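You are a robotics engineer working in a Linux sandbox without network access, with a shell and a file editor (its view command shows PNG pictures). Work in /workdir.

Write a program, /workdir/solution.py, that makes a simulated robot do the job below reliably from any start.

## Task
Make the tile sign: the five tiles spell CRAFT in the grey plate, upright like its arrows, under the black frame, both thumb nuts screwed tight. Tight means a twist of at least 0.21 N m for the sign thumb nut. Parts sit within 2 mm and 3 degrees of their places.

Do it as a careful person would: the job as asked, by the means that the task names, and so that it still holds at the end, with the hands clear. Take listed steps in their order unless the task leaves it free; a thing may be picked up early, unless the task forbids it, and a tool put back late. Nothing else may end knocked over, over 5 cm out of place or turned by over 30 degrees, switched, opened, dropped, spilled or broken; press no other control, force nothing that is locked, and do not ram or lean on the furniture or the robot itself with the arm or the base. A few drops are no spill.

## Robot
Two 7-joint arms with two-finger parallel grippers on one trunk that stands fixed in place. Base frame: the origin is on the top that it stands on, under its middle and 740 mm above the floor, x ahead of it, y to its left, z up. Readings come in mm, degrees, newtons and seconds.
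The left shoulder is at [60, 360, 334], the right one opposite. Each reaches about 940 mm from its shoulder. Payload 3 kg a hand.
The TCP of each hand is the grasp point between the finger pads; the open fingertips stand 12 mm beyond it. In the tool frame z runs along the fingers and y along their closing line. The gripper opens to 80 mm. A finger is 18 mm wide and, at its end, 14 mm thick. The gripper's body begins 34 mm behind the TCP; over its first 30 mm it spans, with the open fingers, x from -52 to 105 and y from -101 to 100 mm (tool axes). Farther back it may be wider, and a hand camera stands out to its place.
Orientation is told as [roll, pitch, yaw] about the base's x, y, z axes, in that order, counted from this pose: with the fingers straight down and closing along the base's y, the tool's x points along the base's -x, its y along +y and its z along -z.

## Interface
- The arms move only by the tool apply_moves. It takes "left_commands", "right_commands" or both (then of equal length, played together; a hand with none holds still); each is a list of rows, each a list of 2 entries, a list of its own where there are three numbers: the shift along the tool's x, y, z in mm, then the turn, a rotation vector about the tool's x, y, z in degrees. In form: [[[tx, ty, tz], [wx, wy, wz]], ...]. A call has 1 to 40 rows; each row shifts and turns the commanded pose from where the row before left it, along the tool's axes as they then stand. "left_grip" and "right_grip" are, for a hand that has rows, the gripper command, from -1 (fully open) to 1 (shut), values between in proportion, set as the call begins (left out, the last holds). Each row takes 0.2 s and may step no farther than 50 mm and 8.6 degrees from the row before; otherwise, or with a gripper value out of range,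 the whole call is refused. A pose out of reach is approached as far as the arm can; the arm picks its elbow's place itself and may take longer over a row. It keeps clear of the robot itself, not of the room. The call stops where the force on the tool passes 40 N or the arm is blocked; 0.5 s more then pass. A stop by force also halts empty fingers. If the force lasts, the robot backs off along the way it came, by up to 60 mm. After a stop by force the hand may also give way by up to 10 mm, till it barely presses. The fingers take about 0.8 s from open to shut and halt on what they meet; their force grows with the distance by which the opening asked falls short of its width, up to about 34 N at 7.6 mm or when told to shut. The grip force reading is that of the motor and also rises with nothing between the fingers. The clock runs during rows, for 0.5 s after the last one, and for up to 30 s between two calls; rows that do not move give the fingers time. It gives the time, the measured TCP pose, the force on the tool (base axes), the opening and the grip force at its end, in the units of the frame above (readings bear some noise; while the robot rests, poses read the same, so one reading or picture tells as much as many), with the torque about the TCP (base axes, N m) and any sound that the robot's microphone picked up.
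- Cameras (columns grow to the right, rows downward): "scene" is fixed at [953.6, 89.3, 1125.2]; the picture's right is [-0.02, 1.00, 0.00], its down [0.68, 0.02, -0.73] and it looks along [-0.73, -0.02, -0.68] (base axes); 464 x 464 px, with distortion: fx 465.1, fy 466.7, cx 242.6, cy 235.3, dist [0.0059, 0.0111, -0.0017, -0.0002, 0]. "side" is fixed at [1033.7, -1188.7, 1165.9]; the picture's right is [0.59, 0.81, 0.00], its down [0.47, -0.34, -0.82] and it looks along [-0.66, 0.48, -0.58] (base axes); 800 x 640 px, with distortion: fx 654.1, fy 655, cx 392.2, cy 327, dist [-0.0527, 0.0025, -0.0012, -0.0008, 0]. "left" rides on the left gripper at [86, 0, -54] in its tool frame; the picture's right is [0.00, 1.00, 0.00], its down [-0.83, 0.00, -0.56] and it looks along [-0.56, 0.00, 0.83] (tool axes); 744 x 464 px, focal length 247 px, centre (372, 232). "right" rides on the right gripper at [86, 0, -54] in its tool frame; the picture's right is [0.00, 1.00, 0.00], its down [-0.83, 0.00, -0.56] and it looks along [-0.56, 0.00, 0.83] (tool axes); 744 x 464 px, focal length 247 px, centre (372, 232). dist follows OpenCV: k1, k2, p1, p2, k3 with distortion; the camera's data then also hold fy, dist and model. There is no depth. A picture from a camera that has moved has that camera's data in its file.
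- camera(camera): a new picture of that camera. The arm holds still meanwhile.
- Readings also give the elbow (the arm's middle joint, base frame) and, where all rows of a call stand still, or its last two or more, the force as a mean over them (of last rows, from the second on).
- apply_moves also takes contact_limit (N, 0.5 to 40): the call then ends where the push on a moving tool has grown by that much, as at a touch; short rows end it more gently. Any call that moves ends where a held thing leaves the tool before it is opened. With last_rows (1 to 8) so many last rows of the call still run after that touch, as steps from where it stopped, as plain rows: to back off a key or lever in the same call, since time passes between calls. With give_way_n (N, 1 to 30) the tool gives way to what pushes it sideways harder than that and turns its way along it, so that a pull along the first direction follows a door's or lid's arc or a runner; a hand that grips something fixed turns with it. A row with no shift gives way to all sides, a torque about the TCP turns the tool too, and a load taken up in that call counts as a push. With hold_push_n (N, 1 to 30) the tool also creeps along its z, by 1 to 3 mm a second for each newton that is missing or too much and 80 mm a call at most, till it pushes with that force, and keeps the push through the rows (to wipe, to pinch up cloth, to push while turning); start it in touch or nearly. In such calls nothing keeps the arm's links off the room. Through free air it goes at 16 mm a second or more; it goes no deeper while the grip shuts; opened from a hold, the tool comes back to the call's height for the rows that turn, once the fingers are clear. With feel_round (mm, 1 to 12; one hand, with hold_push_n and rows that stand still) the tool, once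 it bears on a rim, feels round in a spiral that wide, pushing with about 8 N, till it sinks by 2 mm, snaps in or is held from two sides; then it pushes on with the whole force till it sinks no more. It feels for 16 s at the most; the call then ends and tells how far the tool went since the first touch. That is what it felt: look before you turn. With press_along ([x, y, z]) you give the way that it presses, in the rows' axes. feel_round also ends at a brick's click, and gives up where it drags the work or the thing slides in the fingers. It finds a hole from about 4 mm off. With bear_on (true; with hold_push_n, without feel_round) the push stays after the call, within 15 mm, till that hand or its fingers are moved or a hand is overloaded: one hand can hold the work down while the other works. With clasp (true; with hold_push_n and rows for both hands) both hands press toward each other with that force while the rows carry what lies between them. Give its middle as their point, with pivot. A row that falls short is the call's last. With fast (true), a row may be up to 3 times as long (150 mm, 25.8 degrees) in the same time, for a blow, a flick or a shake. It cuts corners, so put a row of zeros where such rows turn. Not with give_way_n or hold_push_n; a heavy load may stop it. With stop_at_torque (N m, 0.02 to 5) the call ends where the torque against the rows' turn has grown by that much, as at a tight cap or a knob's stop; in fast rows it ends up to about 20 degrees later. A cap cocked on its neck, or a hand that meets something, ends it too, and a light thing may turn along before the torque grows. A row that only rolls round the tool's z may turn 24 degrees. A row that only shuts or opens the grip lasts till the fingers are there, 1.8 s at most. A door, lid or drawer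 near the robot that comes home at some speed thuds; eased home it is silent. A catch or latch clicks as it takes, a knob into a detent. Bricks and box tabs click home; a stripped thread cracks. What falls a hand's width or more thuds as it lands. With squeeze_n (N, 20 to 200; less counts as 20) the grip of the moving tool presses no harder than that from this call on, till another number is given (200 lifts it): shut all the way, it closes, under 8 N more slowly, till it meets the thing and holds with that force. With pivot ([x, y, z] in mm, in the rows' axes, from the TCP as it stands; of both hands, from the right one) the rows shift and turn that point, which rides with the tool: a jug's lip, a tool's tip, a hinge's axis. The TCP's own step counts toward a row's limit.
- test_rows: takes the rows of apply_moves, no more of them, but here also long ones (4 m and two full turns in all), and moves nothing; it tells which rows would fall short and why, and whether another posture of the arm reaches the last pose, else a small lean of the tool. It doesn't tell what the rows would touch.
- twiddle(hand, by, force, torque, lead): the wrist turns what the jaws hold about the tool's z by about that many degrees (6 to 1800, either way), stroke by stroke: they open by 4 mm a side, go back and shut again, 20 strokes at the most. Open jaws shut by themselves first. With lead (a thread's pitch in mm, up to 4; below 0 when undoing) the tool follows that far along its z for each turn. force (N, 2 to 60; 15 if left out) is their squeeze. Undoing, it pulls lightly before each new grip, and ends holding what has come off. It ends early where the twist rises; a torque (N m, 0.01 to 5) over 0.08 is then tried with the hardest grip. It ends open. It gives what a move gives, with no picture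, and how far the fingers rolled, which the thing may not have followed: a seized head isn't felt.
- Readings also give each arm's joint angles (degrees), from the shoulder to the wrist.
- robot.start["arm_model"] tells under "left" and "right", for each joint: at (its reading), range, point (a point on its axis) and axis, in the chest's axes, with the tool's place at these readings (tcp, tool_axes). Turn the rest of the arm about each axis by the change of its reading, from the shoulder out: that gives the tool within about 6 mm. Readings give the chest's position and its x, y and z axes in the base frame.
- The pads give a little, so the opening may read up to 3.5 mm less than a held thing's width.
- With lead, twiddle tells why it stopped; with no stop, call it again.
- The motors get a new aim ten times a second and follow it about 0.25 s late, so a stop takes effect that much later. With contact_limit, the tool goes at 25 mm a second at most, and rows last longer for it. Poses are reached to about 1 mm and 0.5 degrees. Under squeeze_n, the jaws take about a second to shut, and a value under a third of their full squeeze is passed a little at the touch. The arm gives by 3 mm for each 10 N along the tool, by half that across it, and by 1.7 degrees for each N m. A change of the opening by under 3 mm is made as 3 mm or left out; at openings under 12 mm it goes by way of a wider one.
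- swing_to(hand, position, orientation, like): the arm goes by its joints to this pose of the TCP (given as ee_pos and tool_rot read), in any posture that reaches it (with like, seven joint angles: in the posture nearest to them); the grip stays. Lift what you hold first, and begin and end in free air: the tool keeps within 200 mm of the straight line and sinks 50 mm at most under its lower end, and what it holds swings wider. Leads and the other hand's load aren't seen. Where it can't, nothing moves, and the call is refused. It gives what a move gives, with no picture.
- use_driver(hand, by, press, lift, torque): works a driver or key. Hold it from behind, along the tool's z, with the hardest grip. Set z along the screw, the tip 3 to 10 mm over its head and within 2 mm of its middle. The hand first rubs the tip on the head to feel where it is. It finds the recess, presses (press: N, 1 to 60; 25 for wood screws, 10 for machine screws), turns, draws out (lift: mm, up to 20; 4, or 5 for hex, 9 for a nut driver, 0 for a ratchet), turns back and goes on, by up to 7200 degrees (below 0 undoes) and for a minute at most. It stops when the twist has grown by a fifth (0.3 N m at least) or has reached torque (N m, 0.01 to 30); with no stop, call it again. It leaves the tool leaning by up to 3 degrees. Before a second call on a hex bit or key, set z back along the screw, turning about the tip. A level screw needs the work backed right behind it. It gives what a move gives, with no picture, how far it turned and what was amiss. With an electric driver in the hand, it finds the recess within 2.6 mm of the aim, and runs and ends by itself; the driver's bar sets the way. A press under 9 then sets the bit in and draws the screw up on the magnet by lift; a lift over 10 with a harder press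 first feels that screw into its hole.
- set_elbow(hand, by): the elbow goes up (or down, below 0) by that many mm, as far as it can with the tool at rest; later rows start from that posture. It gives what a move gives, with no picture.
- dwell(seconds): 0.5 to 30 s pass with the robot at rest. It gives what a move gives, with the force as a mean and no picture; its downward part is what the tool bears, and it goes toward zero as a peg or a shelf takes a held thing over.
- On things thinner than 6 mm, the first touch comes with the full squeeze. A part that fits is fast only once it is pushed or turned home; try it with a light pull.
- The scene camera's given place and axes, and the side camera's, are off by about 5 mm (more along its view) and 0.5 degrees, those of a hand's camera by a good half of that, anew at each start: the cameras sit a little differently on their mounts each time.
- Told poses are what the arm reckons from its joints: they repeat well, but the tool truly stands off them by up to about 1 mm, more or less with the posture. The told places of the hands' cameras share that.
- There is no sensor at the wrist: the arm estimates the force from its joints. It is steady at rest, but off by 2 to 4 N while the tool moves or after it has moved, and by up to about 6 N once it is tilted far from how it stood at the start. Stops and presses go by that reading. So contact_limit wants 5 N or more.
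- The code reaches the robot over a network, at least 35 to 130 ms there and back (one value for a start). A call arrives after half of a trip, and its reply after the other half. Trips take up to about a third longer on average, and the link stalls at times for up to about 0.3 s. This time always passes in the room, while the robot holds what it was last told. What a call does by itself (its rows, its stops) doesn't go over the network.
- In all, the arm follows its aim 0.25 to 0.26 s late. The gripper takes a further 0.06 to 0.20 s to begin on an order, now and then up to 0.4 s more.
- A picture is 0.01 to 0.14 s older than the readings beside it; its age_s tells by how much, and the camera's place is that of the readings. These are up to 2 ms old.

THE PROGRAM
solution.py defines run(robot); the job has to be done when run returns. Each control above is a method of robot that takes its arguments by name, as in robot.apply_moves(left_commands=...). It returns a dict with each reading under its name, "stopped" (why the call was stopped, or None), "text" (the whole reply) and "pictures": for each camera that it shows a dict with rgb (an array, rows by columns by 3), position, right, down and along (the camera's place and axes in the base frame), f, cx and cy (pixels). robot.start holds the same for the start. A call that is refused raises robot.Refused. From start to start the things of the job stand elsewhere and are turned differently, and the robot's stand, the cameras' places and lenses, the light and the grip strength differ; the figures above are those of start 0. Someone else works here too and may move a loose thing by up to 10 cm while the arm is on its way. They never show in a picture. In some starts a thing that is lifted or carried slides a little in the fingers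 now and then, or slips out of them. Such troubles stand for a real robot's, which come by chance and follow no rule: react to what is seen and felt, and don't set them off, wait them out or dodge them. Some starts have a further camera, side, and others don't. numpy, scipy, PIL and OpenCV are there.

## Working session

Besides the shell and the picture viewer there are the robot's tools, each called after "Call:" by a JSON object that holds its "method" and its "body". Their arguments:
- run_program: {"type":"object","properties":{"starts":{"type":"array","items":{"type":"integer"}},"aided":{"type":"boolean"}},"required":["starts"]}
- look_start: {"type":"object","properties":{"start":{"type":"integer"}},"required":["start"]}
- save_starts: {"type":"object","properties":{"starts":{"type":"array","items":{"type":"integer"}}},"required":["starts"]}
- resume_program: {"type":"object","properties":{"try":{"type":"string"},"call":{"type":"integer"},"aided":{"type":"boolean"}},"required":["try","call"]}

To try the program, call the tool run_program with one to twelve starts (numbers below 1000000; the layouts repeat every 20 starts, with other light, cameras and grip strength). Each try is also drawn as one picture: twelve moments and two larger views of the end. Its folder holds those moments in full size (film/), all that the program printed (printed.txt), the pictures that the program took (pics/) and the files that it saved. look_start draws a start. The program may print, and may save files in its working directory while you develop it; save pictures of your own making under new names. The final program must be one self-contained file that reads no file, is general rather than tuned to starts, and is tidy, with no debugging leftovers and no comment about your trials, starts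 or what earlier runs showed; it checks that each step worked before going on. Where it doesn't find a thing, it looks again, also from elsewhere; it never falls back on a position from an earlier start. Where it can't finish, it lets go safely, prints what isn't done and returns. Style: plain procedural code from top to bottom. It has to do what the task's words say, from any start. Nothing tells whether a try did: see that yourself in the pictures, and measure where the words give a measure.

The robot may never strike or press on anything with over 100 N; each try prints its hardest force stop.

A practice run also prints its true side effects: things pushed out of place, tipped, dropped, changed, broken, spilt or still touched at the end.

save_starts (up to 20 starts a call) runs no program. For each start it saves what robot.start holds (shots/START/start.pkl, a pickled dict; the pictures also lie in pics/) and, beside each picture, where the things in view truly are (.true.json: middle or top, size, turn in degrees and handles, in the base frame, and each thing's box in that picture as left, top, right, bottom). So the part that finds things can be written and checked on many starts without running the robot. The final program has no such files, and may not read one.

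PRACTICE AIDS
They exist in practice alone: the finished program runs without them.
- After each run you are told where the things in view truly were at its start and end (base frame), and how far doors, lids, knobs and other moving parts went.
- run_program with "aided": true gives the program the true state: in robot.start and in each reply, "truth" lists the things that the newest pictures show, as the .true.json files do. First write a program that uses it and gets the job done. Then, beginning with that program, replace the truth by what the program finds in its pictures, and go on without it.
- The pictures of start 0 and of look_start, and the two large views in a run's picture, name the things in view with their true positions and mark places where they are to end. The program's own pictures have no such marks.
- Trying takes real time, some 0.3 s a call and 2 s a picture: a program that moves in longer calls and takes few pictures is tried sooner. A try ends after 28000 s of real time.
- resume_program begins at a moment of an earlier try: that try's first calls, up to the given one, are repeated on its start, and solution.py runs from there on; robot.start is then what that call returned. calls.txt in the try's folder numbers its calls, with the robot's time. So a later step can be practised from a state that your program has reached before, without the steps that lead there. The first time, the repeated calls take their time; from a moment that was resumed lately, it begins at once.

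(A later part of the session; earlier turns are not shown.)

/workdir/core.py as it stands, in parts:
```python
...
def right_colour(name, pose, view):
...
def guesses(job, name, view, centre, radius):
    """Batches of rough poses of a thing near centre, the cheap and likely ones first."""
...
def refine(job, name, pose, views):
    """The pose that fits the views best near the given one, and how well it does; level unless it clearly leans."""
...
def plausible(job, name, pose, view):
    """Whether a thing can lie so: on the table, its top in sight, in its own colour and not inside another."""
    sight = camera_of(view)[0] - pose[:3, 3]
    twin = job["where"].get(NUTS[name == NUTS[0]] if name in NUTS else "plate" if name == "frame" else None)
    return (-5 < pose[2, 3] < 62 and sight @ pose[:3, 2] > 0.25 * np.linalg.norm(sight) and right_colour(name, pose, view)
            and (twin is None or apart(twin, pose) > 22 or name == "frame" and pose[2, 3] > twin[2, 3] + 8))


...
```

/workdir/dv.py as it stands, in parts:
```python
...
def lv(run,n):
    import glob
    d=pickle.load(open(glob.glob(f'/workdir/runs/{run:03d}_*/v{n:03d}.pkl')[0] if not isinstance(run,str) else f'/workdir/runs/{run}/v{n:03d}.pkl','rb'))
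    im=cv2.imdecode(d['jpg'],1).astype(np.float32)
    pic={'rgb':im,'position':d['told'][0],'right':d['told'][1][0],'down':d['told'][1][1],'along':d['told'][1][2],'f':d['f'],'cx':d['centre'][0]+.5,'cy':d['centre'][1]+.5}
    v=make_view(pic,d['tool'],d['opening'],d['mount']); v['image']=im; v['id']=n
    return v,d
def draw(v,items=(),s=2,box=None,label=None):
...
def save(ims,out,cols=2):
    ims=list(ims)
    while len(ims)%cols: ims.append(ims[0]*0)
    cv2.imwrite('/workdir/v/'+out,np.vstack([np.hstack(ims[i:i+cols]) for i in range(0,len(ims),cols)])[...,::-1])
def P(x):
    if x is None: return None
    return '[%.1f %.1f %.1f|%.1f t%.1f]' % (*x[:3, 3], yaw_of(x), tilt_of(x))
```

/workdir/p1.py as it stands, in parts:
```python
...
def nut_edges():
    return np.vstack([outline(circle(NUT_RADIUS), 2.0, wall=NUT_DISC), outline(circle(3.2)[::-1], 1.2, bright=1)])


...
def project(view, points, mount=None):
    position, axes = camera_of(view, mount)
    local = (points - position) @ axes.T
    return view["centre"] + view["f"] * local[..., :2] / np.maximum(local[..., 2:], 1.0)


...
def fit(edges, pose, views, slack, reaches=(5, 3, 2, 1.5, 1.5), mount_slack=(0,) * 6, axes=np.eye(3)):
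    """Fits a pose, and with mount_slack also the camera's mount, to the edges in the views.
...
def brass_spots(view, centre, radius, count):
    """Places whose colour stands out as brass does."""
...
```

```bash
cd /workdir && cat p2.py p3.py
```

```text
# ---------------------------------------------------------------- the arms

HANDS = ("left", "right")
SIDE = {"left": 1, "right": -1}
SHOULDER = {"left": np.array([60.0, 360.0, 334.0]), "right": np.array([60.0, -360.0, 334.0])}
MIRROR = {"left": np.array([-1, 1, -1, 1, -1, 1, -1]), "right": np.ones(7)}
JOINT_LOW = np.array([-164.0, -99.0, -164.0, 6.0, -164.0, -33.0, -209.0])
JOINT_HIGH = np.array([164.0, 99.0, 164.0, 174.0, 164.0, 179.0, 119.0])
UPPER_ARM, FOREARM, WRIST = np.array([82.5, 0, 316.0]), np.array([-82.5, 0, 384.0]), np.array([-88.0, 0, 207.0])
DOWN = np.diag([-1.0, 1.0, -1.0])
STILL = [[0.0, 0.0, 0.0], [0.0, 0.0, 0.0]]
FINGERTIP = 12.0
CARRY_HEIGHT, SWING_HEIGHT = 66.0, 135.0


def pointing_down(position, yaw):
    return pose_of(position, turn("z", yaw) @ DOWN)


def heading(tool):
    """The yaw of a tool that points down."""
    return np.degrees(np.arctan2(-tool[0, 1], tool[1, 1]))


def from_shoulder(hand, pose):
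    return np.linalg.norm(pose[:2, 3] - SHOULDER[hand][:2])


def tool_at(hand, joints):
    joints = joints * MIRROR[hand]
    arm = turn("ZYZ", joints[:3])
    forearm = arm @ turn("y", joints[3])
    wrist = forearm @ turn("ZY", joints[4:6])
    return pose_of(SHOULDER[hand] + arm @ UPPER_ARM + forearm @ FOREARM + wrist @ WRIST, wrist @ turn("z", joints[6]))


def folded(joints):
    """Whether the wrist is doubled back, as it has to be close to the arm's own foot."""
    return abs(joints[4]) > 90


def lifted(tool, z=CARRY_HEIGHT):
    return at_height(tool, max(tool[2, 3], z))


def easiest_posture(hand, tool):
    """Solves the arm for each angle of its last joint. Returns how awkward the best posture is, and its angles."""
    mirror = MIRROR[hand]
    last = np.arange(JOINT_LOW[6] + 8, JOINT_HIGH[6] - 8, 1.5) * mirror[6]
    wrist = tool[:3, :3] @ turn("z", -last)
    span = (tool[:3, 3] - SHOULDER[hand]) @ wrist - WRIST
    upper, fore = np.linalg.norm(UPPER_ARM), np.linalg.norm(FOREARM)
    bend = ((span ** 2).sum(1) - upper ** 2 - fore ** 2) / (2 * upper * fore)
    fourth = np.degrees(np.arccos(np.clip(bend, -1, 1)) + np.arccos(UPPER_ARM @ FOREARM / upper / fore))
    reach = turn("y", -fourth) @ UPPER_ARM + FOREARM
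    slant = reach[:, 2] / np.hypot(span[:, 0], span[:, 2])
    best = (np.inf, None)
    for branch in (1, -1):
        sixth = np.degrees(np.arctan2(-span[:, 0], span[:, 2]) + branch * np.arccos(np.clip(slant, -1, 1)))
        across = np.einsum("nij,nj->ni", turn("y", sixth), span)
        fifth = np.degrees(np.arctan2(0, reach[:, 0]) - np.arctan2(across[:, 1], across[:, 0]))
        arm = wrist @ turn("y", -sixth) @ turn("z", -fifth) @ turn("y", -fourth)
        for flip in (1, -1):
            joints = np.column_stack([np.degrees(np.arctan2(flip * arm[:, 1, 2], flip * arm[:, 0, 2])),
                                      np.degrees(flip * np.arccos(np.clip(arm[:, 2, 2], -1, 1))),
                                      np.degrees(np.arctan2(flip * arm[:, 2, 1], -flip * arm[:, 2, 0])),
                                      fourth, (fifth + 180) % 360 - 180, (sixth + 180) % 360 - 180, last]) * mirror
            margin = np.minimum(joints - JOINT_LOW, JOINT_HIGH - joints) - (0, 0, 0, 2.5, 0, 0, 6)
            cost = ((3 / np.maximum(margin, 0.1)).sum(1) + np.abs(joints[:, 4]) / 60
                    + (np.abs(joints[:, 0]) + np.abs(joints[:, 2])) / 120 + (326 - (arm @ UPPER_ARM)[:, 2]) / 200
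                    + np.maximum(62 - fourth, 0) / 6)
            sideways = np.abs(np.abs(joints[:, 4]) - 85) < 32
            cost[(np.abs(bend) > 1) | (np.abs(slant) > 1) | (margin.min(1) < 1.5) | (fourth < 46) | sideways] = np.inf
            if cost.min() < best[0]:
                best = (cost.min(), joints[np.argmin(cost)])
    return best


def effort(hand, tool):
    """How awkward it is to work at this pose; infinite where the arm cannot."""
    if from_shoulder(hand, tool @ pose_of((0, 0, -100))) < 212:
        return np.inf
    rim = carry(tool, [(105, 0, -50), (-52, 0, -50)] + [(x, y, -50) for x, y in rectangle(26, 100)])
    room = min(np.linalg.norm(rim[:, :2] - SHOULDER[side][:2], axis=1).min() for side in HANDS)
    return max(easiest_posture(hand, tool)[0], easiest_posture(hand, lifted(tool))[0]) + np.clip(112 - room, 0, 30)


def act(job, control, **arguments):
    reply = getattr(job["robot"], control)(**arguments)
    if "left_ee_pos" in reply:
        job["now"] = reply
    return reply


def tool_pose(job, hand):
    return pose_of(job["now"][hand + "_ee_pos"], turn("xyz", job["now"][hand + "_tool_rot"]) @ DOWN)


def opening(job, hand):
    return job["now"][hand + "_gripper_width"]


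def posture(job, hand):
    return np.array(job["now"][hand + "_joint angles"])


def rows_along(start, path, step=40.0, twist=8.0):
    rows = []
    for goal in path:
        shift = goal[:3, 3] - start[:3, 3]
        spin = Rotation.from_matrix(start[:3, :3].T @ goal[:3, :3]).as_rotvec(degrees=True)
        count = int(np.ceil(max(np.linalg.norm(shift) / step, np.linalg.norm(spin) / twist, 1e-6)))
        for k in range(count):
            axes = start[:3, :3] @ Rotation.from_rotvec(spin * k / count, degrees=True).as_matrix()
            rows.append([(shift @ axes / count).tolist(), (spin / count).tolist()])
        start = goal
    return rows


def follow(job, hand, path, step=40.0, **options):
    """Moves the tool straight through these poses. Returns why it was stopped, or None."""
    start = job["aim"][hand]
    rows = rows_along(start, path, step)
    job["parked"].discard(hand)
    job["aim"][hand] = path[-1]
    for first in range(0, len(rows), 40):
        stopped = act(job, "apply_moves", **{hand + "_commands": rows[first:first + 40]}, **options)["stopped"]
        tool = tool_pose(job, hand)
        if stopped:
            upright = len(path) == 1 and apart(start, path[0]) < 3 and apart(tool, path[0]) < 3
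            job["aim"][hand] = at_height(path[0], tool[2, 3]) if upright else tool
            return stopped
    if np.linalg.norm(tool[:3, 3] - path[-1][:3, 3]) > 6 or angle_between(tool, path[-1]) > 4:
        job["aim"][hand] = tool
        return "fell short"
    return None


def within_reach(job, hand, path):
    rows = rows_along(job["aim"][hand], path, 50.0, 20.0)
    return "fall short" not in act(job, "test_rows", **{hand + "_commands": rows[:40]})["text"]


def some_posture_reaches(job, hand, goal):
    rows = rows_along(job["aim"][hand], [goal], 2000.0, 200.0)
    return "no clear posture" not in act(job, "test_rows", **{hand + "_commands": rows})["text"]


def set_fingers(job, hand, width, **options):
    grip = float(np.clip(1 - width / 40, -1, 1))
    act(job, "apply_moves", **{hand + "_commands": [STILL], hand + "_grip": grip}, **options)


def clear_above(hand, tool, joints):
    """The nearest pose from which the arm can swing in a posture of this kind: high enough and off both feet."""
    outward, off_other = (np.append(tool[:2, 3] - SHOULDER[side][:2], 0) / from_shoulder(side, tool)
                          for side in (hand, other(hand)))
    tool = lifted(tool, SWING_HEIGHT)
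    while from_shoulder(other(hand), tool) < 280:
        tool = shifted(tool, 10 * off_other - 5 * outward)
    for pose in (shifted(tool, distance * outward) for distance in range(0, 130, 10)):
        there = easiest_posture(hand, pose)[1]
        if there is not None and folded(there) == folded(joints) and there[3] < 168 and there[5] > -28:
            return pose
    return tool


def go_by_joints(job, hand, goal, joints, halvings=3):
    """Swings to a pose in about this posture. A way that the robot refuses is taken in halves."""
    try:
        return not act(job, "swing_to", hand=hand, position=goal[:3, 3].tolist(), like=joints.tolist(), orientation=(
            Rotation.from_matrix(goal[:3, :3] @ DOWN).as_euler("xyz", degrees=True).tolist()))["stopped"]
    except job["robot"].Refused:
        middle = (posture(job, hand) + joints) / 2
        return (halvings > 0 and go_by_joints(job, hand, lifted(tool_at(hand, middle), SWING_HEIGHT), middle, halvings - 1)
                and go_by_joints(job, hand, goal, joints, halvings - 1))


def swing(job, hand, goal):
    """Rises, and goes by the joints to a pose in free air. Tells whether it arrived."""
    start, joints = job["aim"][hand], easiest_posture(hand, goal)[1]
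    if joints is None:
        return False
    if start[2, 3] < SWING_HEIGHT - 5:
        follow(job, hand, [lifted(start), clear_above(hand, start, posture(job, hand))])
        if tool_pose(job, hand)[2, 3] < SWING_HEIGHT - 35:
            return False
    job["parked"].discard(hand)
    arrived = go_by_joints(job, hand, goal, joints) and np.linalg.norm(tool_pose(job, hand)[:3, 3] - goal[:3, 3]) < 6
    job["aim"][hand] = goal if arrived else tool_pose(job, hand)
    return arrived


def park(job, hand):
    """Holds an arm high over its own side, where the other one can pass under it."""
    if hand not in job["parked"] and swing(job, hand, pointing_down((430, 390 * SIDE[hand], 540), 0)):
        job["parked"].add(hand)


def other(hand):
    return HANDS[hand == "left"]


def low_path(job, hand, goal):
    """The straight way to the goal just over the work, turning the way that the last joint allows."""
    start = job["aim"][hand]
    bearing = [np.degrees(np.arctan2(*(pose[1::-1, 3] - SHOULDER[hand][1::-1]))) for pose in (start, goal)]
    spins = (heading(goal) - heading(start) + 180) % 360 - 180 + np.array([-360, 0, 360])
    last_joint = posture(job, hand)[6] + SIDE[hand] * (spins - bearing[1] + bearing[0])
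    spin = spins[np.argmin(np.abs(last_joint - (JOINT_LOW[6] + JOINT_HIGH[6]) / 2))]
    first, last = lifted(start), lifted(goal)
    between = [pose_of(first[:3, 3] + part * (last[:3, 3] - first[:3, 3]), turn("z", part * spin) @ first[:3, :3])
               for part in (0, 1 / 3, 2 / 3)]
    return between + [last, goal]


def travel(job, hand, goal):
    """Brings the tool to a pose over the work. A load is carried low where the arm's posture allows."""
    start, load, joints = job["aim"][hand], job["held"][hand], easiest_posture(hand, lifted(goal))[1]
    if joints is None:
        return False
    path = low_path(job, hand, goal)
    near = np.linalg.norm(goal[:3, 3] - start[:3, 3]) < 130 and angle_between(start, goal) < 60
    roomy = min(from_shoulder(hand, pose) for pose in path) > 295
    alike = folded(joints) == folded(posture(job, hand))
    if (load == "frame" or alike and (near or load and roomy)) and within_reach(job, hand, path):
        return follow(job, hand, path, 30.0) is None
    above, path = clear_above(hand, goal, joints), [lifted(goal), goal]
    if load == "frame" or not swing(job, hand, above):
        return False
    return np.allclose(above, goal) or within_reach(job, hand, path) and follow(job, hand, path) is None


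def viewpoints(hand, tool):
    """This pose, then others for when glare hides a thing or it is out of view: turned, and higher up."""
    yield tool
    turned = [pose_of(tool[:3, 3], turn("z", spin) @ tool[:3, :3]) for spin in (50, -50)]
    for pose in sorted(turned, key=lambda pose: effort(hand, pose)):
        if effort(hand, pose) < 10:
            yield pose
            break
    yield clear_above(hand, lifted(tool, 210), np.zeros(7))


def line_up(job, hand, goal, spin_leeway=0.5):
    """Brings the tool closely to a pose. Its joints stick near their aim, so it comes in afresh each time,
    aiming off by what it missed."""
    aim = goal
    for _ in range(5):
        follow(job, hand, [pose_of(aim[:3, 3] + (0, 0, 4), turn("z", 1.5) @ aim[:3, :3])], 15.0)
        follow(job, hand, [aim], 2.0)
        tool = tool_pose(job, hand)
        spin = (heading(goal) - heading(tool) + 180) % 360 - 180
        if apart(tool, goal) < 0.5 and abs(spin) < spin_leeway:
            break
        aim = pose_of(aim[:3, 3] + np.clip(goal[:3, 3] - tool[:3, 3], -1, 1) * (0.5, 0.5, 0),
                      turn("z", 0.7 * np.clip(spin, -0.5, 0.5)) @ aim[:3, :3])


def sink(job, hand, z, force=6):
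    """Lowers the tool to this height or until it touches. Returns how far it stayed above."""
    follow(job, hand, [at_height(job["aim"][hand], z)], 3.0, contact_limit=force)
    return tool_pose(job, hand)[2, 3] - z


# ---------------------------------------------------------------- finding things

LOOKOUTS = [(460, 300, 300, 180), (460, 30, 300, 180), (400, 280, 300, 0), (400, 120, 280, 90), (420, 330, 280, -90),
            (400, 0, 300, 0), (380, 380, 200, 160)]
TABLE_MIDDLE, TABLE_RADIUS, TABLE_CELL = np.array([400.0, 0.0, 0.0]), 500.0, 5.0


def solid(name):
    if name in NUTS:
        return np.array([(x, y, z) for x, y in circle(NUT_RADIUS + 0.5)[::4] for z in (0, -NUT_DISC - 2)])
    if name in ("plate", "frame"):
        return block(176, 42.5, PLATE_TOP if name == "plate" else FRAME_THICK)
    return block(TILE_HALF, TILE_HALF, TILE_THICK)


def edges_of(job, name):
    if name in NUTS:
        return nut_edges()
    if name == "plate":
        return plate_edges(job["done"])
    return frame_edges() if name == "frame" else letter_edges(name)


def look(job, hand):
    picture = act(job, "camera", camera=hand)["pictures"][hand]
    return make_view(picture, tool_pose(job, hand), opening(job, hand), job["mount"][hand])


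def right_colour(name, pose, view):
    if name in NUTS:
        spots, hue, leeway, vivid = circle(9.0), 46, 20, 0.2
    elif name in HUES:
        spots, hue, leeway, vivid = outline(rectangle(22, 22), 4.0)[:, :2], HUES[name], 28, 0.15
    elif name == "frame":
        spots = outline(rectangle(148, RAIL_MIDDLE), 10.0)[:, :2]
    else:
        return True
    pixels = project(view, carry(pose, np.column_stack([spots, np.zeros(len(spots))])))[None]
    colours = sample(view["image"], pixels)[sample(view["free"], pixels, cv2.INTER_NEAREST) > 0]
    if len(colours) < len(spots) / 2:
        return False
    if name == "frame":
        return np.mean(colours.max(1) < 0.85 * np.median(view["image"].max(2))) > 0.6
    hues, saturations, _ = cv2.cvtColor(colours[None] / 255, cv2.COLOR_RGB2HSV)[0].T
    return np.mean((np.abs((hues - hue + 180) % 360 - 180) < leeway) & (saturations > vivid)) > 0.45


def leaning(tilts, directions, yaws):
    return [turn("z", way) @ turn("y", tilt) @ turn("z", yaw - way)
            for tilt in tilts for way in np.arange(0, 360, 360 / directions) for yaw in yaws]


def guesses(job, name, view, centre, radius):
    """Batches of rough poses of a thing near centre, the cheap and likely ones first."""
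    edges = edges_of(job, name)
    cell = float(np.clip(np.linalg.norm(camera_of(view)[0] - centre) / 170, 1.2, 2.0))
    if name in NUTS:
        for spot in brass_spots(view, centre, radius, 5):
            yield (sightings(view, edges, [np.eye(3)], spot, 16, cell * 0.6, 2)
                   + sightings(view, edges, leaning((25, 45, 65), 12, [0]), spot, 16, cell * 0.6, 3))
    elif name in HUES:
        edges = np.vstack([edges, outline(rectangle(TILE_HALF, TILE_HALF), 3.3)])
        yield sightings(view, edges, leaning([0], 1, range(0, 360, 10)), centre, radius, cell, 4)
        if radius < 200:
            yield sightings(view, edges, leaning((20, 40), 8, range(0, 360, 12)), centre, radius, cell, 4)
    elif name == "plate":
        yield sightings(view, edges, leaning([0], 1, range(0, 360, 2)), centre, radius, 3, 5)
    else:
        level = sightings(view, edges, leaning([0], 1, range(0, 180, 2)), centre, radius, 3, 5)
        yield level
        for pose in level[:3]:
            turns = [turn("ZYX", (yaw_of(pose) + yaw, pitch, roll)) for yaw in range(-10, 11, 2)
                     for pitch in (-6, -3, 0, 3, 6) for roll in range(-24, 25, 6)]
            yield sightings(view, edges, turns, pose[:3, 3], 30, 3, 2)


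def refine(job, name, pose, views):
    """The pose that fits the views best near the given one, and how well it does; level unless it clearly leans."""
    edges = edges_of(job, name)
    if name == "plate":
        calibrated = np.any(views[0]["mount"])
        pose = at_height(pose, PLATE_TOP) if calibrated else pose
        slack = (6, 6, 0.15, 0.05, 0.05, 3) if calibrated else (6, 6, 4, 0.2, 0.2, 3)
        pose, _, share, count = fit(edges, pose, views, slack, (7, 4, 2, 1.5, 1.5))
        return pose, share * (count >= 12)
    spin = 0.01 if name in NUTS else 6
    reaches = (8, 6, 4, 3, 2, 1.5, 1.5) if name == "frame" else (4, 3, 2, 1.5, 1.5)
    flat, _, flat_share, flat_count = fit(edges, levelled(pose), views, (6, 6, 6, 0, 0, spin), reaches)
    start = flat if tilt_of(pose) < 1 else pose
    tilted, _, share, count = fit(edges, start, views, (6, 6, 6, 8, 8, spin), reaches)
    if tilt_of(tilted) < (1.5 if name == "frame" else 4) or flat_share > share - 0.04 and tilt_of(tilted) < 14:
        tilted, share, count = flat, flat_share, flat_count
    return tilted, share * (count >= (14 if name in NUTS else 22))


def plausible(job, name, pose, view):
    """Whether a thing can lie so: on the table, its top in sight, in its own colour and not inside another."""
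    sight = camera_of(view)[0] - pose[:3, 3]
    twin = job["where"].get(NUTS[name == NUTS[0]] if name in NUTS else "plate" if name == "frame" else None)
    return (-5 < pose[2, 3] < 62 and sight @ pose[:3, 2] > 0.25 * np.linalg.norm(sight) and right_colour(name, pose, view)
            and (twin is None or apart(twin, pose) > 22 or name == "frame" and pose[2, 3] > twin[2, 3] + 8))


def spot(job, name, view, centre, radius):
    """Where a thing is in this view, within radius of centre, or None."""
    found, enough = [], 0.56 if name == "frame" or name == "plate" and "frame" in job["done"] else 0.8
    for batch in guesses(job, name, view, np.array(centre, float), radius):
        for guess in batch:
            pose, share = refine(job, name, guess, [view])
            if share > enough and plausible(job, name, pose, view):
                found.append((share, pose))
        if found and max(share for share, _ in found) > (1 + enough) / 2:
            break
    return max(found, key=lambda pair: pair[0])[1] if found else None


def note_bare_table(job, view):
    _, colours, free = from_above(view, TABLE_MIDDLE, TABLE_RADIUS, TABLE_CELL)
    greenness = np.log((colours[..., 1] + 12) / (colours[..., 0] + 12))
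    bare = greenness > np.percentile(greenness[free > 0], 75) - 0.18
    job["bare"] += np.where(bare, 1, -2) * (free > 0)


def survey(job, names):
    """Looks over the table from one lookout after another, each time from a new one, until these things are found."""
    for name in names:
        job["where"].pop(name, None)
    for x, y, z, yaw in np.roll(LOOKOUTS, -next(job["surveys"]), 0):
        for hand in HANDS:
            missing = [name for name in names if name not in job["where"]]
            if not missing:
                return True
            if y < 300 or apart(job["aim"][other(hand)], pose_of((x, y * SIDE[hand], 0))) < 480:
                park(job, other(hand))
            if not swing(job, hand, pointing_down((x, y * SIDE[hand], z), yaw * SIDE[hand])):
                continue
            view = look(job, hand)
            note_bare_table(job, view)
            for name in missing:
                centre = (390, y * SIDE[hand], PLATE_TOP if name == "plate" else 22)
                pose = spot(job, name, view, centre, 300)
                if pose is not None:
                    job["where"][name] = pose
    return all(name in job["where"] for name in names)


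def calibrate(job, hand):
    """Finds how the hand's camera sits on its mount, from views of the plate all round."""
    park(job, other(hand))
    plate, views, poses = job["where"]["plate"], [], []
    away = -SIDE[hand] * np.sign(plate[1, 0])
    rounds = [[pointing_down((*carry(plate, (away * along, 0, 0))[:2], SWING_HEIGHT), yaw_of(plate) + spin + offset)
               for along, spin in ((0, 90), (70, 0), (70, -90), (0, 180))] for offset in (0, 22, -22, 45)]
    for post in min(rounds, key=lambda posts: sum(min(effort(hand, post), 20) for post in posts)):
        if swing(job, hand, post):
            view = look(job, hand)
            pose = spot(job, "plate", view, plate[:3, 3], 40)
            if pose is not None:
                views.append(view)
                poses.append(pose)
    if len(views) < 3:
        return False
    terms = np.vstack([np.hstack([np.eye(3)[:, :2], -view["told"][1].T]) for view in views])
    seen = np.concatenate([pose[:3, 3] - (0, 0, PLATE_TOP) for pose in poses])
    x, y, *shift = np.linalg.lstsq(terms, seen, rcond=None)[0]
    views = [dict(view, mount=view["mount"] + (*shift, 0, 0, 0)) for view in views]
    plate = pose_of((x, y, PLATE_TOP), levelled(poses[0])[:3, :3])
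    plate, mount, share, _ = fit(edges_of(job, "plate"), plate, views, (3, 3, 0, 0, 0, 2),
                                 mount_slack=(3, 3, 3, 0.3, 0.3, 0.3))
    if share < 0.8:
        return False
    job["mount"][hand], job["where"]["plate"] = mount, plate
    return True
```

```bash
cd /workdir && cat dbg.py mk.sh lg lq res.py; ./lq 029_start18 | sed -n '/>bring  second nut/,$p' | head -120
```

```text
# ---- debug wrapper
import pickle as _pk, time as _time
np.set_printoptions(suppress=True, linewidth=200, precision=2)
_D = {'depth': 0, 'n': 0, 'calls': 0, 'job': None}
def _f(x):
    if isinstance(x, np.ndarray) and x.shape == (4, 4):
        if x[2, 2] < 0: return 'T[%.1f %.1f %.1f|%.1f t%.1f]' % (*x[:3, 3], heading(x), 180 - tilt_of(x))
        return 'P[%.1f %.1f %.1f|%.1f t%.1f]' % (*x[:3, 3], yaw_of(x), tilt_of(x))
    if isinstance(x, np.ndarray): return str(x) if x.size < 9 else 'arr'
    if isinstance(x, dict): return 'v%d' % x.get('id', -1) if 'image' in x else ''
    if isinstance(x, (list, tuple)): return '(' + ' '.join(_f(y) for y in x) + ')'
    if isinstance(x, float): return '%.2f' % x
    return '' if callable(x) else str(x)[:70]
def _trace(name, enter=False, extra=None):
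    fn = globals().get(name)
    if fn is None: return
    def w(*a, **k):
        if enter: print(' ' * _D['depth'] + '>' + name, ' '.join(_f(x) for x in a))
        _D['depth'] += 1
        try: r = fn(*a, **k)
        finally: _D['depth'] -= 1
        print(' ' * _D['depth'] + name, '' if enter else ' '.join(_f(x) for x in a), '=', _f(r), extra(*a) if extra else '')
        return r
    globals()[name] = w
def _tn(r): return [(x['centre'][2], x['yaw']) for x in r.get('truth') or [] if 'nut' in x['name'] and x['centre'][2] > 28]
_act = act
def act(job, control, **k):
    _D['job'] = job; _D['calls'] += 1
    try: r = _act(job, control, **k)
    except job['robot'].Refused as e:
        print(' ' * _D['depth'] + '#%d REFUSED' % _D['calls'], control, e); raise
    if control == 'test_rows':
        if 'fall short' in r['text'] and 'another posture' not in r['text'] or 'fall short' in r['text'] and len(list(k.values())[0]) > 1: print(' ' * _D['depth'] + '#%d test' % _D['calls'], r['text'][:170])
    elif control != 'camera':
        h = k.get('hand') or ('left' if 'left_commands' in k else 'right')
        snd = [l for l in r['text'].split('\n') if 'sound' in l or 'heard' in l or 'micro' in l]
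        print(' ' * _D['depth'] + '#%d %.0fs %s %s' % (_D['calls'], r['clock'], h[0], control[:5]), _f(tool_pose(job, h)), 'w%.1f' % opening(job, h), 'q', np.round(r[h + '_joint angles']).astype(int), 'E', np.round(r[h + '_elbow']).astype(int), 'F', r[h + '_ft_force'], 'M%.2f' % r[h + '_moment'][2], 'G%.0f' % r[h + '_gripper_force'], _tn(r) if 'stop_at_torque' in k or k.get(h + '_grip') == 1 else '', ('STOP ' + r['stopped'][:110]) if r['stopped'] else '', *snd)
        if control == 'twiddle': print('   TW', k, r[h + '_moment'], [l for l in r['text'].split('\n') if not l.startswith(('left_', 'right_', 'chest', 'clock'))])
    return r
_look = look
def look(job, hand):
    v = _look(job, hand); v['id'] = _D['calls']
    tr = job['now'].get('truth')
    _pk.dump(dict({k: x for k, x in v.items() if k not in ('image', 'free')}, hand=hand, opening=opening(job, hand), job={k: x for k, x in job.items() if k not in ('robot', 'now', 'bare', 'surveys')}, n=_D['calls'], jpg=cv2.imencode('.png', np.round(v['image']).astype(np.uint8))[1], truth=tr), open('v%03d.pkl' % _D['calls'], 'wb'))
    return v
for _n in ('bring', 'pick_up', 'survey', 'set_down', 'lay_tile', 'lay_frame', 'set_nut', 'tighten', 'screw_down', 'turn_over'): _trace(_n, True)
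for _n in ('spot', 'choose_grasp', 'check_tile', 'check_frame', 'check_nut', 'twist_borne', 'see_on_stud', 'sink', 'line_up', 'sight_load'): _trace(_n)
_trace('calibrate', True, lambda job, hand: (job['mount'][hand], _f(job['where'].get('plate'))))
_trace('see_frame_in_hand', False, lambda job, hand: _f(job['grasp'][hand]) + _f(held_pose(job, hand)) + str([(x['centre'], x['yaw'], x['tilt']) for x in job['now'].get('truth') or [] if x['name'] in ('sign frame', 'sign plate')]))
_trace('see_in_hand', False, lambda job, hand, v: _f(job['grasp'][hand]))
_trace('see_plate', False, lambda job, *a: _f(job['where'].get('plate')))
_fit = fit
def fit(*a, **k):
    import sys
    r = _fit(*a, **k); who = sys._getframe(1).f_code.co_name
    if who not in ('refine', '<listcomp>'): print(' ' * _D['depth'] + 'fit', who, _f(a[2]), _f(r[0]), '%.2f' % r[2], r[3])
    return r
_run = run
def run(robot):
    t = _time.time()
    try: _run(robot)
    finally:
        job = _D['job']
        if job: _pk.dump({k: x for k, x in job.items() if k not in ('robot', 'now', 'surveys')}, open('job.pkl', 'wb'))
        print(' ' * 3000)
        print('END', job and job['done'], job and job['screwed'], _D['calls'], 'calls', int(_time.time() - t), 's')
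#!/bin/bash
cd /workdir; cat p0.py p1.py p2.py p3.py p4.py > core.py
if [ "$1" = final ]; then cp core.py solution.py; else cat core.py $1 dbg.py > solution.py; fi
python3 -c "import ast;ast.parse(open('/workdir/solution.py').read())"
#!/bin/bash
grep -v '^ *$' /workdir/runs/$1*/printed.txt | sed 's/ E \[[^]]*\]//; s/stopped in row/row/; s/the force on the tool changed by as much as/touch/' | cut -c1-${2:-175}
#!/bin/bash
# quiet log: no plain moves
/workdir/lg $1 ${2:-190} | grep -v '^ *#[0-9]* [0-9]*s . \(apply\|swing\).*G[0-9]* *\(\[.*\]\)* *$' | grep -v '^ *fit \|line_up\|^ *>\(lay\|pick\|set_nut\)'
# usage: res.py RUN (end | viewcall) [code]  -> builds a solution.py that resumes
import sys,pickle,glob,base64,zlib,subprocess
run=glob.glob('/workdir/runs/%03d_*'%int(sys.argv[1]))[0] if sys.argv[1].isdigit() else '/workdir/runs/'+sys.argv[1]
end=pickle.load(open(run+'/job.pkl','rb'))
job=end if sys.argv[2]=='end' else dict(pickle.load(open(run+'/v%03d.pkl'%int(sys.argv[2]),'rb'))['job'],bare=end['bare'])
code=sys.argv[3] if len(sys.argv)>3 else 'work(job)'
blob=base64.b64encode(zlib.compress(pickle.dumps(job))).decode()
open('/workdir/x_res.py','w').write(f'''

def run(robot):
    import pickle,base64,zlib
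    job=begin(robot) if 'left_ee_pos' in robot.start else begin(type('R',(),dict(start=robot.dwell(seconds=0.5))))
    job['robot']=robot
    job.update(pickle.loads(zlib.decompress(base64.b64decode("{blob}"))))
'''+''.join('    '+l+'\n' for l in code.split('\n')))
subprocess.run(['/workdir/mk.sh','x_res.py'])
>bring  second nut  
 >survey  (second nut)
  spot  second nut v579 (390 30 22) 300 = None 
  spot  second nut v582 (390 -30 22) 300 = None 
  spot  second nut v585 (390 280 22) 300 = None 
  spot  second nut v588 (390 -280 22) 300 = None 
  spot  second nut v591 (390 120 22) 300 = None 
  spot  second nut v594 (390 -120 22) 300 = None 
  spot  second nut v597 (390 330 22) 300 = None 
  spot  second nut v599 (390 -330 22) 300 = None 
  spot  second nut v602 (390 0 22) 300 = None 
  spot  second nut v605 (390 0 22) 300 = None 
  spot  second nut v608 (390 380 22) 300 = None 
  spot  second nut v610 (390 -380 22) 300 = None 
  spot  second nut v612 (390 300 22) 300 = None 
  spot  second nut v614 (390 -300 22) 300 = None 
 survey  = False 
bring  = False 
Not done: second nut
END ['C', 'R', 'A', 'F', 'T', 'frame', 'first nut'] {'first nut': 1} 616 calls 932 s
```

```bash
cd /workdir && cat dv.py sh.py; ./lq 029_start18 | head -50; ls runs/029_start18 | head -20
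```

```text
import pickle,cv2,numpy as np,sys,os
exec(open('/workdir/core.py').read())
np.set_printoptions(suppress=True,precision=2,linewidth=200)
def lv(run,n):
    import glob
    d=pickle.load(open(glob.glob(f'/workdir/runs/{run:03d}_*/v{n:03d}.pkl')[0] if not isinstance(run,str) else f'/workdir/runs/{run}/v{n:03d}.pkl','rb'))
    im=cv2.imdecode(d['jpg'],1).astype(np.float32)
    pic={'rgb':im,'position':d['told'][0],'right':d['told'][1][0],'down':d['told'][1][1],'along':d['told'][1][2],'f':d['f'],'cx':d['centre'][0]+.5,'cy':d['centre'][1]+.5}
    v=make_view(pic,d['tool'],d['opening'],d['mount']); v['image']=im; v['id']=n
    return v,d
def draw(v,items=(),s=2,box=None,label=None):
    im=np.clip(v['image'],0,255).astype(np.uint8)
    x0,y0,x1,y1=box or (0,0,im.shape[1],im.shape[0])
    im=cv2.resize(im[y0:y1,x0:x1],None,fx=s,fy=s,interpolation=cv2.INTER_CUBIC)
    for edges,pose in items:
        rows,hits,normals,found,sure,off=find_edges(v,edges,pose,3)
        px=project(v,carry(pose,rows[:,:3]))
        for p,f,su,o in zip(px,found,sure,off):
            c=(0,255,0) if f and abs(o)<0.9 else (255,0,0)
            if not su: c=(0,120,255) if c[0]==0 else (255,160,0)
            cv2.circle(im,tuple(int(round(t)) for t in ((p-(x0,y0)+.5)*s-.5)),1,c,-1)
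    cv2.putText(im,label or 'v%d'%v['id'],(4,16),0,0.6,(255,255,0),2)
    return im
def save(ims,out,cols=2):
    ims=list(ims)
    while len(ims)%cols: ims.append(ims[0]*0)
    cv2.imwrite('/workdir/v/'+out,np.vstack([np.hstack(ims[i:i+cols]) for i in range(0,len(ims),cols)])[...,::-1])
def P(x):
    if x is None: return None
    return '[%.1f %.1f %.1f|%.1f t%.1f]' % (*x[:3, 3], yaw_of(x), tilt_of(x))
from dv import *
run=int(sys.argv[1]) if sys.argv[1].isdigit() else sys.argv[1]
ns=[int(a) for a in sys.argv[2].split(',')]
s=float(sys.argv[3]) if len(sys.argv)>3 else 1
box=tuple(int(a) for a in sys.argv[4].split(',')) if len(sys.argv)>4 else None
ims=[draw(lv(run,n)[0],(),s,box) for n in ns]
save(ims,'a.png',min(len(ims),max(1,1600//ims[0].shape[1])))
>survey  (plate frame C R A F T first nut second nut)
 spot  plate v2 (390 300 11.00) 300 = None 
 spot  frame v2 (390 300 22) 300 = None 
 spot  C v2 (390 300 22) 300 = None 
 spot  R v2 (390 300 22) 300 = P[277.0 188.9 21.1|-81.5 t0.0] 
 spot  A v2 (390 300 22) 300 = P[353.9 293.4 23.3|9.5 t0.0] 
 spot  F v2 (390 300 22) 300 = None 
 spot  T v2 (390 300 22) 300 = P[367.5 203.9 22.0|-81.4 t0.0] 
 spot  first nut v2 (390 300 22) 300 = None 
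 spot  second nut v2 (390 300 22) 300 = None 
 spot  plate v4 (390 -300 11.00) 300 = P[263.0 -56.7 12.1|-89.0 t0.1] 
 spot  frame v4 (390 -300 22) 300 = P[414.7 -72.2 27.5|80.6 t0.0] 
 spot  C v4 (390 -300 22) 300 = P[366.1 -369.6 22.4|159.5 t0.0] 
 spot  F v4 (390 -300 22) 300 = P[335.1 -454.7 22.8|-110.5 t0.0] 
 spot  first nut v4 (390 -300 22) 300 = P[253.6 -331.0 25.0|0.3 t75.6] 
 spot  second nut v4 (390 -300 22) 300 = None 
 spot  second nut v7 (390 30 22) 300 = None 
 spot  second nut v10 (390 -30 22) 300 = None 
 spot  second nut v13 (390 280 22) 300 = None 
 spot  second nut v16 (390 -280 22) 300 = None 
 spot  second nut v19 (390 120 22) 300 = None 
 spot  second nut v22 (390 -120 22) 300 = None 
 spot  second nut v25 (390 330 22) 300 = None 
 spot  second nut v27 (390 -330 22) 300 = None 
 spot  second nut v30 (390 0 22) 300 = None 
 spot  second nut v33 (390 0 22) 300 = None 
 spot  second nut v36 (390 380 22) 300 = None 
 spot  second nut v38 (390 -380 22) 300 = None 
survey  = False 
>calibrate  left
 spot  plate v41 [262.95 -56.69  12.07] 40 = P[262.4 -56.9 10.5|-89.2 t0.2] 
 spot  plate v43 [262.95 -56.69  12.07] 40 = P[264.2 -55.1 10.2|-89.3 t0.1] 
 spot  plate v45 [262.95 -56.69  12.07] 40 = P[265.9 -56.9 10.4|-89.4 t0.1] 
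 spot  plate v47 [262.95 -56.69  12.07] 40 = P[264.3 -58.6 10.6|-89.3 t0.1] 
calibrate  = True (array([-0.4 ,  2.03,  0.56, -0.12,  0.08, -0.01]), 'P[264.2 -56.8 11.0|-89.3 t0.0]')
>calibrate  right
 spot  plate v50 [264.21 -56.85  11.  ] 40 = P[265.6 -57.1 12.4|-88.9 t0.3] 
 spot  plate v52 [264.21 -56.85  11.  ] 40 = P[264.0 -57.8 12.5|-88.9 t0.2] 
 spot  plate v54 [264.21 -56.85  11.  ] 40 = P[263.4 -56.2 12.7|-89.0 t0.3] 
 spot  plate v56 [264.21 -56.85  11.  ] 40 = P[265.0 -55.2 12.4|-88.9 t0.2] 
calibrate  = True (array([ 0.26, -2.56,  0.42,  0.18,  0.09, -0.09]), 'P[264.4 -56.6 11.0|-89.0 t0.0]')
>bring  C  
  choose_grasp  C = (right T[0.0 0.0 3.5|180.0 t0.0] True) 
  spot  C v62 [ 366.11 -369.61   22.42] 25 = P[369.2 -369.1 24.3|159.9 t0.0] 
 pick_up  = (right True) 
   see_in_hand  right v71 = False T[0.2 -0.0 3.4|180.0 t0.0]
   see_plate  v71 = True P[264.3 -56.3 10.8|-89.1 t0.0]
   see_in_hand  right v74 = True T[0.2 -0.2 3.3|-180.0 t0.0]
  sight_load  right T[262.4 59.2 66.0|91.0 t0.0] = True 
  sink  right 23.64 7 = -0.04 
calls.txt
film
film.png
job.pkl
pics
printed.txt
solution.py
v002.pkl
v004.pkl
v007.pkl
v010.pkl
v013.pkl
v016.pkl
v019.pkl
v022.pkl
v025.pkl
v027.pkl
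v030.pkl
v033.pkl
v036.pkl
```

```bash
cd /workdir && python3 sh.py 029_start18 2,25,36,13 1; python3 - <<'E'
from dv import *
v,d=lv('029_start18',2)
for t in d['truth']: print({k:t[k] for k in t if k in('name','centre','yaw','tilt','size')})
E
```

```text
{'name': 'sign plate', 'centre': [264.0, -57.0, 19.0], 'size': [352.0, 85.0, 38.0], 'yaw': -89.0, 'tilt': 0}
{'name': 'purple letter tile', 'centre': [367.0, 206.0, 20.0], 'size': [54.0, 54.0, 10.0], 'yaw': -80.0, 'tilt': 0}
{'name': 'green letter tile', 'centre': [353.0, 294.0, 20.0], 'size': [54.0, 54.0, 10.0], 'yaw': 10.0, 'tilt': 0}
{'name': 'yellow letter tile', 'centre': [279.0, 191.0, 20.0], 'size': [54.0, 54.0, 10.0], 'yaw': -80.0, 'tilt': 0}
{'name': 'red letter tile', 'centre': [368.0, -369.0, 20.0], 'size': [54.0, 54.0, 10.0], 'yaw': 160.0, 'tilt': 0}
{'name': 'blue letter tile', 'centre': [337.0, -454.0, 20.0], 'size': [54.0, 54.0, 10.0], 'yaw': -110.0, 'tilt': 0}
{'name': 'sign frame', 'centre': [415.0, -73.0, 23.0], 'size': [352.0, 85.0, 6.0], 'yaw': -100.0, 'tilt': 0}
{'name': 'sign thumb nut', 'centre': [235.0, 326.0, 13.0], 'size': [30.0, 30.0, 15.0], 'yaw': 45.0, 'tilt': 48}
{'name': 'sign thumb nut', 'centre': [252.0, -332.0, 16.0], 'size': [30.0, 30.0, 15.0], 'yaw': 128.0, 'tilt': 0}
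{'name': 'left tile board', 'centre': [316.0, 243.0, 8.0], 'size': [180.0, 180.0, 15.0], 'yaw': -80.0, 'tilt': 0}
{'name': 'right tile board', 'centre': [311.0, -396.0, 8.0], 'size': [180.0, 180.0, 15.0], 'yaw': -110.0, 'tilt': 0}
{'name': 'first print browser page', 'centre': [363.0, -792.0, 553.0]}
```

View /workdir/v/a.png

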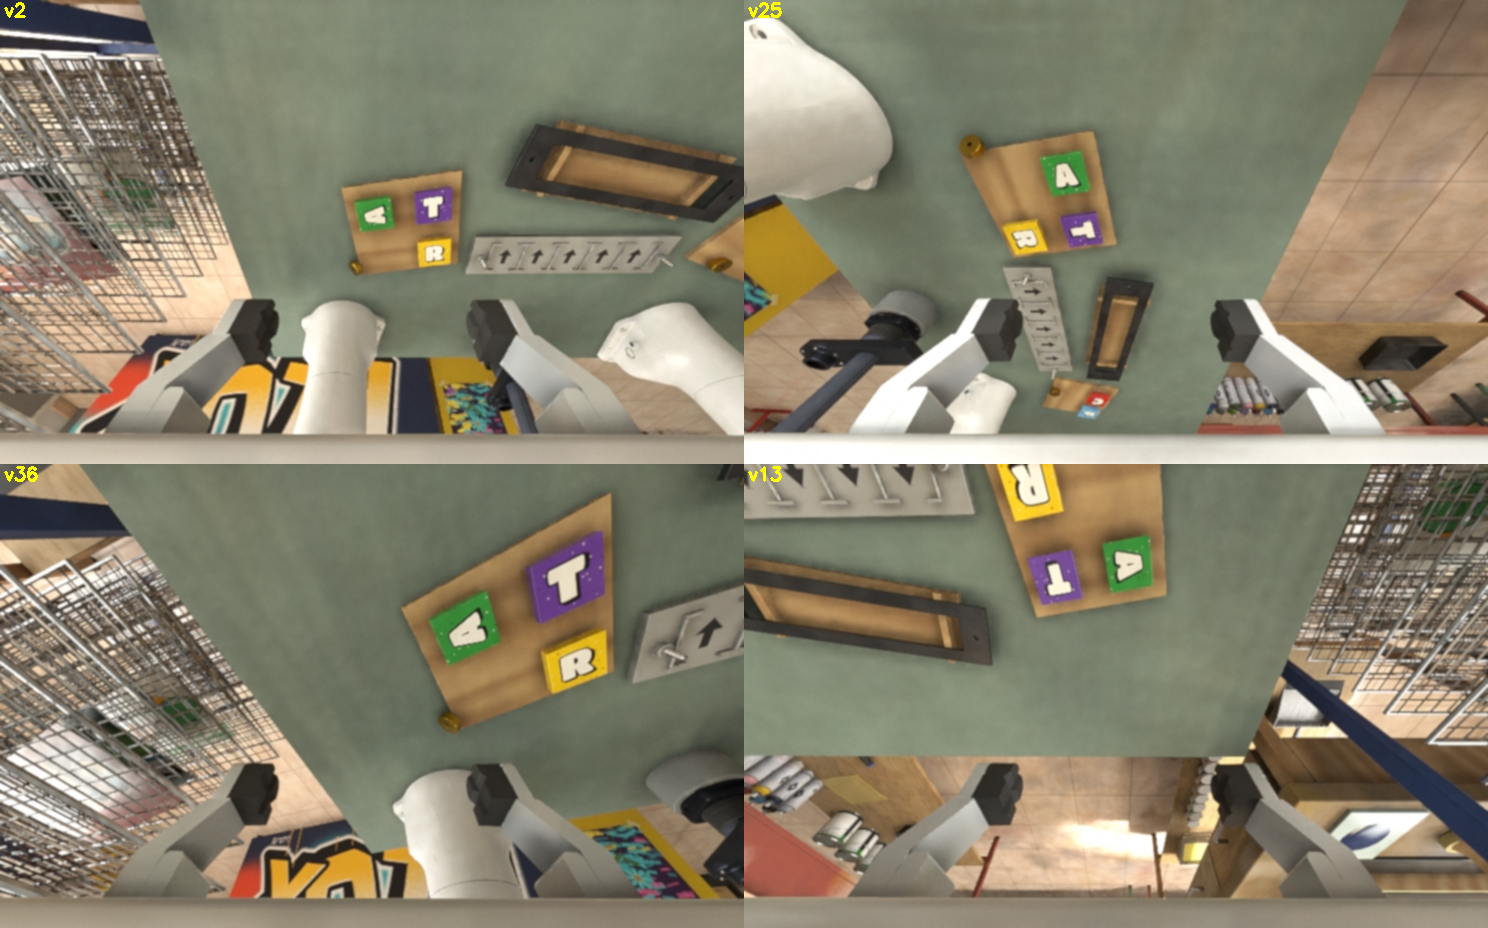

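```bash
cd /workdir && cat > t50.py <<'E'
from dv import *
ims=[]
for n in (25,597,36,608,2,612):
    v,d=lv('029_start18',n)
    job=d['job']; name='second nut'
    c=np.array([390,330,22.])
    print('view',n,[np.round(s).tolist() for s in brass_spots(v,c,300,5)])
    best=None
    for batch in guesses(job,name,v,c,300):
        for g in batch:
            if np.hypot(g[0,3]-235,g[1,3]-326)>30: continue
            pose,share=refine(job,name,g,[v])
            e=nut_edges()
            t,_,sh,cnt=fit(e,g,[v],(6,6,6,8,8,0.01),(4,3,2,1.5,1.5))
            print('  ',P(g),'->',P(pose),'%.2f'%share,'raw %.2f %d'%(sh,cnt),plausible(job,name,pose,v),right_colour(name,pose,v))
            if best is None or sh>best[0]: best=(sh,t)
    px=project(v,np.array([235,326,13.])).astype(int)
    ims.append(draw(v,[(nut_edges(),best[1])] if best else [],8,(px[0]-30,px[1]-30,px[0]+30,px[1]+30)))
save(ims,'a.png',3)
E
python3 t50.py
```

```text
view 25 [[242.0, 332.0, 22.0], [294.0, 216.0, 22.0], [302.0, 178.0, 22.0], [262.0, 212.0, 22.0], [266.0, 168.0, 22.0]]
   [240.9 330.9 22.0|0.0 t0.0] -> [240.5 328.7 23.7|0.0 t0.0] 0.00 raw 0.36 8 True True
   [258.1 315.9 22.0|0.0 t0.0] -> [258.1 315.9 22.0|0.0 t0.0] 0.00 raw 0.00 0 True True
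   [239.7 334.3 22.0|0.0 t45.0] -> [237.2 333.1 18.8|-3.4 t45.3] 0.76 raw 0.76 20 True True
   [227.1 333.1 22.0|0.0 t65.0] -> [225.2 326.7 25.2|0.6 t64.9] 0.00 raw 0.23 7 False True
   [225.9 324.0 22.0|0.0 t65.0] -> [225.6 320.6 22.4|-0.5 t59.2] 0.00 raw 0.32 10 False True
view 597 [[240.0, 330.0, 22.0], [106.0, 450.0, 22.0]]
   [240.0 330.0 22.0|0.0 t0.0] -> [238.3 327.6 22.0|0.0 t0.0] 0.00 raw 0.30 7 True True
   [256.1 313.9 22.0|0.0 t0.0] -> [256.1 313.9 22.0|0.0 t0.0] 0.00 raw 0.00 0 True True
   [241.1 330.0 22.0|0.0 t45.0] -> [241.1 330.8 23.5|0.5 t45.7] 0.00 raw 0.57 12 True True
   [226.2 333.4 22.0|0.0 t65.0] -> [225.9 331.9 23.1|-0.5 t64.8] 0.00 raw 0.13 4 False True
   [250.3 322.0 22.0|0.0 t65.0] -> [249.1 322.2 22.0|-2.7 t59.1] 0.00 raw 0.14 4 False True
view 36 [[302.0, 176.0, 22.0], [296.0, 212.0, 22.0], [246.0, 328.0, 22.0], [260.0, 208.0, 22.0], [268.0, 166.0, 22.0]]
   [245.1 327.1 22.0|0.0 t0.0] -> [242.7 324.3 23.0|-0.0 t0.0] 0.00 raw 0.33 8 True True
   [252.0 325.4 22.0|0.0 t0.0] -> [251.2 326.7 25.2|-0.0 t0.0] 0.00 raw 0.29 9 True True
   [244.3 327.1 22.0|0.0 t65.0] -> [243.9 326.9 20.6|-1.8 t66.9] 0.00 raw 0.28 8 True True
   [240.0 337.5 22.0|0.0 t65.0] -> [239.2 337.9 22.1|-2.9 t64.7] 0.00 raw 0.19 6 False True
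   [233.0 333.2 22.0|0.0 t65.0] -> [232.0 333.2 22.1|-0.6 t66.0] 0.00 raw 0.29 9 False True
view 608 [[244.0, 328.0, 22.0], [554.0, 526.0, 22.0], [326.0, 76.0, 22.0], [388.0, 630.0, 22.0], [538.0, 622.0, 22.0]]
   [244.0 328.0 22.0|0.0 t0.0] -> [242.6 325.1 23.7|0.0 t0.0] 0.00 raw 0.26 6 True True
   [241.4 332.3 22.0|0.0 t0.0] -> [240.2 329.9 23.3|-0.0 t0.0] 0.00 raw 0.48 13 True True
   [244.0 328.0 22.0|0.0 t65.0] -> [243.3 328.1 21.4|-1.8 t66.2] 0.00 raw 0.24 7 True True
   [231.9 334.9 22.0|0.0 t65.0] -> [231.6 335.2 22.2|0.9 t67.3] 0.00 raw 0.39 12 False True
   [240.5 332.3 22.0|0.0 t45.0] -> [237.7 332.3 19.2|-2.6 t46.4] 0.55 raw 0.55 17 True True
view 2 [[302.0, 176.0, 22.0], [298.0, 210.0, 22.0], [246.0, 326.0, 22.0], [268.0, 166.0, 22.0], [256.0, 206.0, 22.0]]
   [243.6 326.0 22.0|0.0 t0.0] -> [242.3 322.4 21.5|-0.0 t0.0] 0.00 raw 0.32 7 True True
   [236.4 341.6 22.0|0.0 t0.0] -> [236.4 341.6 22.0|0.0 t0.0] 0.00 raw 0.00 0 False False
   [241.2 335.6 22.0|0.0 t65.0] -> [241.5 335.9 22.6|4.4 t62.2] 0.00 raw 0.29 9 False True
   [244.8 326.0 22.0|0.0 t45.0] -> [244.7 324.2 21.7|0.5 t49.6] 0.00 raw 0.28 7 True True
   [261.6 321.2 22.0|0.0 t65.0] -> [261.7 321.0 21.9|0.4 t64.7] 0.00 raw 0.23 7 False True
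view 612 [[266.0, 30.0, 22.0], [246.0, 328.0, 22.0], [158.0, 520.0, 22.0], [198.0, 108.0, 22.0], [170.0, 372.0, 22.0]]
   [243.6 328.0 22.0|0.0 t0.0] -> [242.2 323.6 22.9|-0.0 t0.0] 0.00 raw 0.27 6 True True
   [260.4 318.4 22.0|0.0 t0.0] -> [260.8 319.4 22.0|0.0 t0.0] 0.00 raw 0.23 5 True True
   [244.8 328.0 22.0|-0.0 t25.0] -> [244.7 327.6 22.7|-0.3 t29.2] 0.00 raw 0.48 10 True True
   [238.8 336.4 22.0|0.0 t65.0] -> [239.0 336.2 22.5|4.1 t62.1] 0.52 raw 0.52 16 False True
   [259.2 322.0 22.0|0.0 t65.0] -> [259.9 322.3 21.3|2.0 t65.3] 0.00 raw 0.23 7 False True
```

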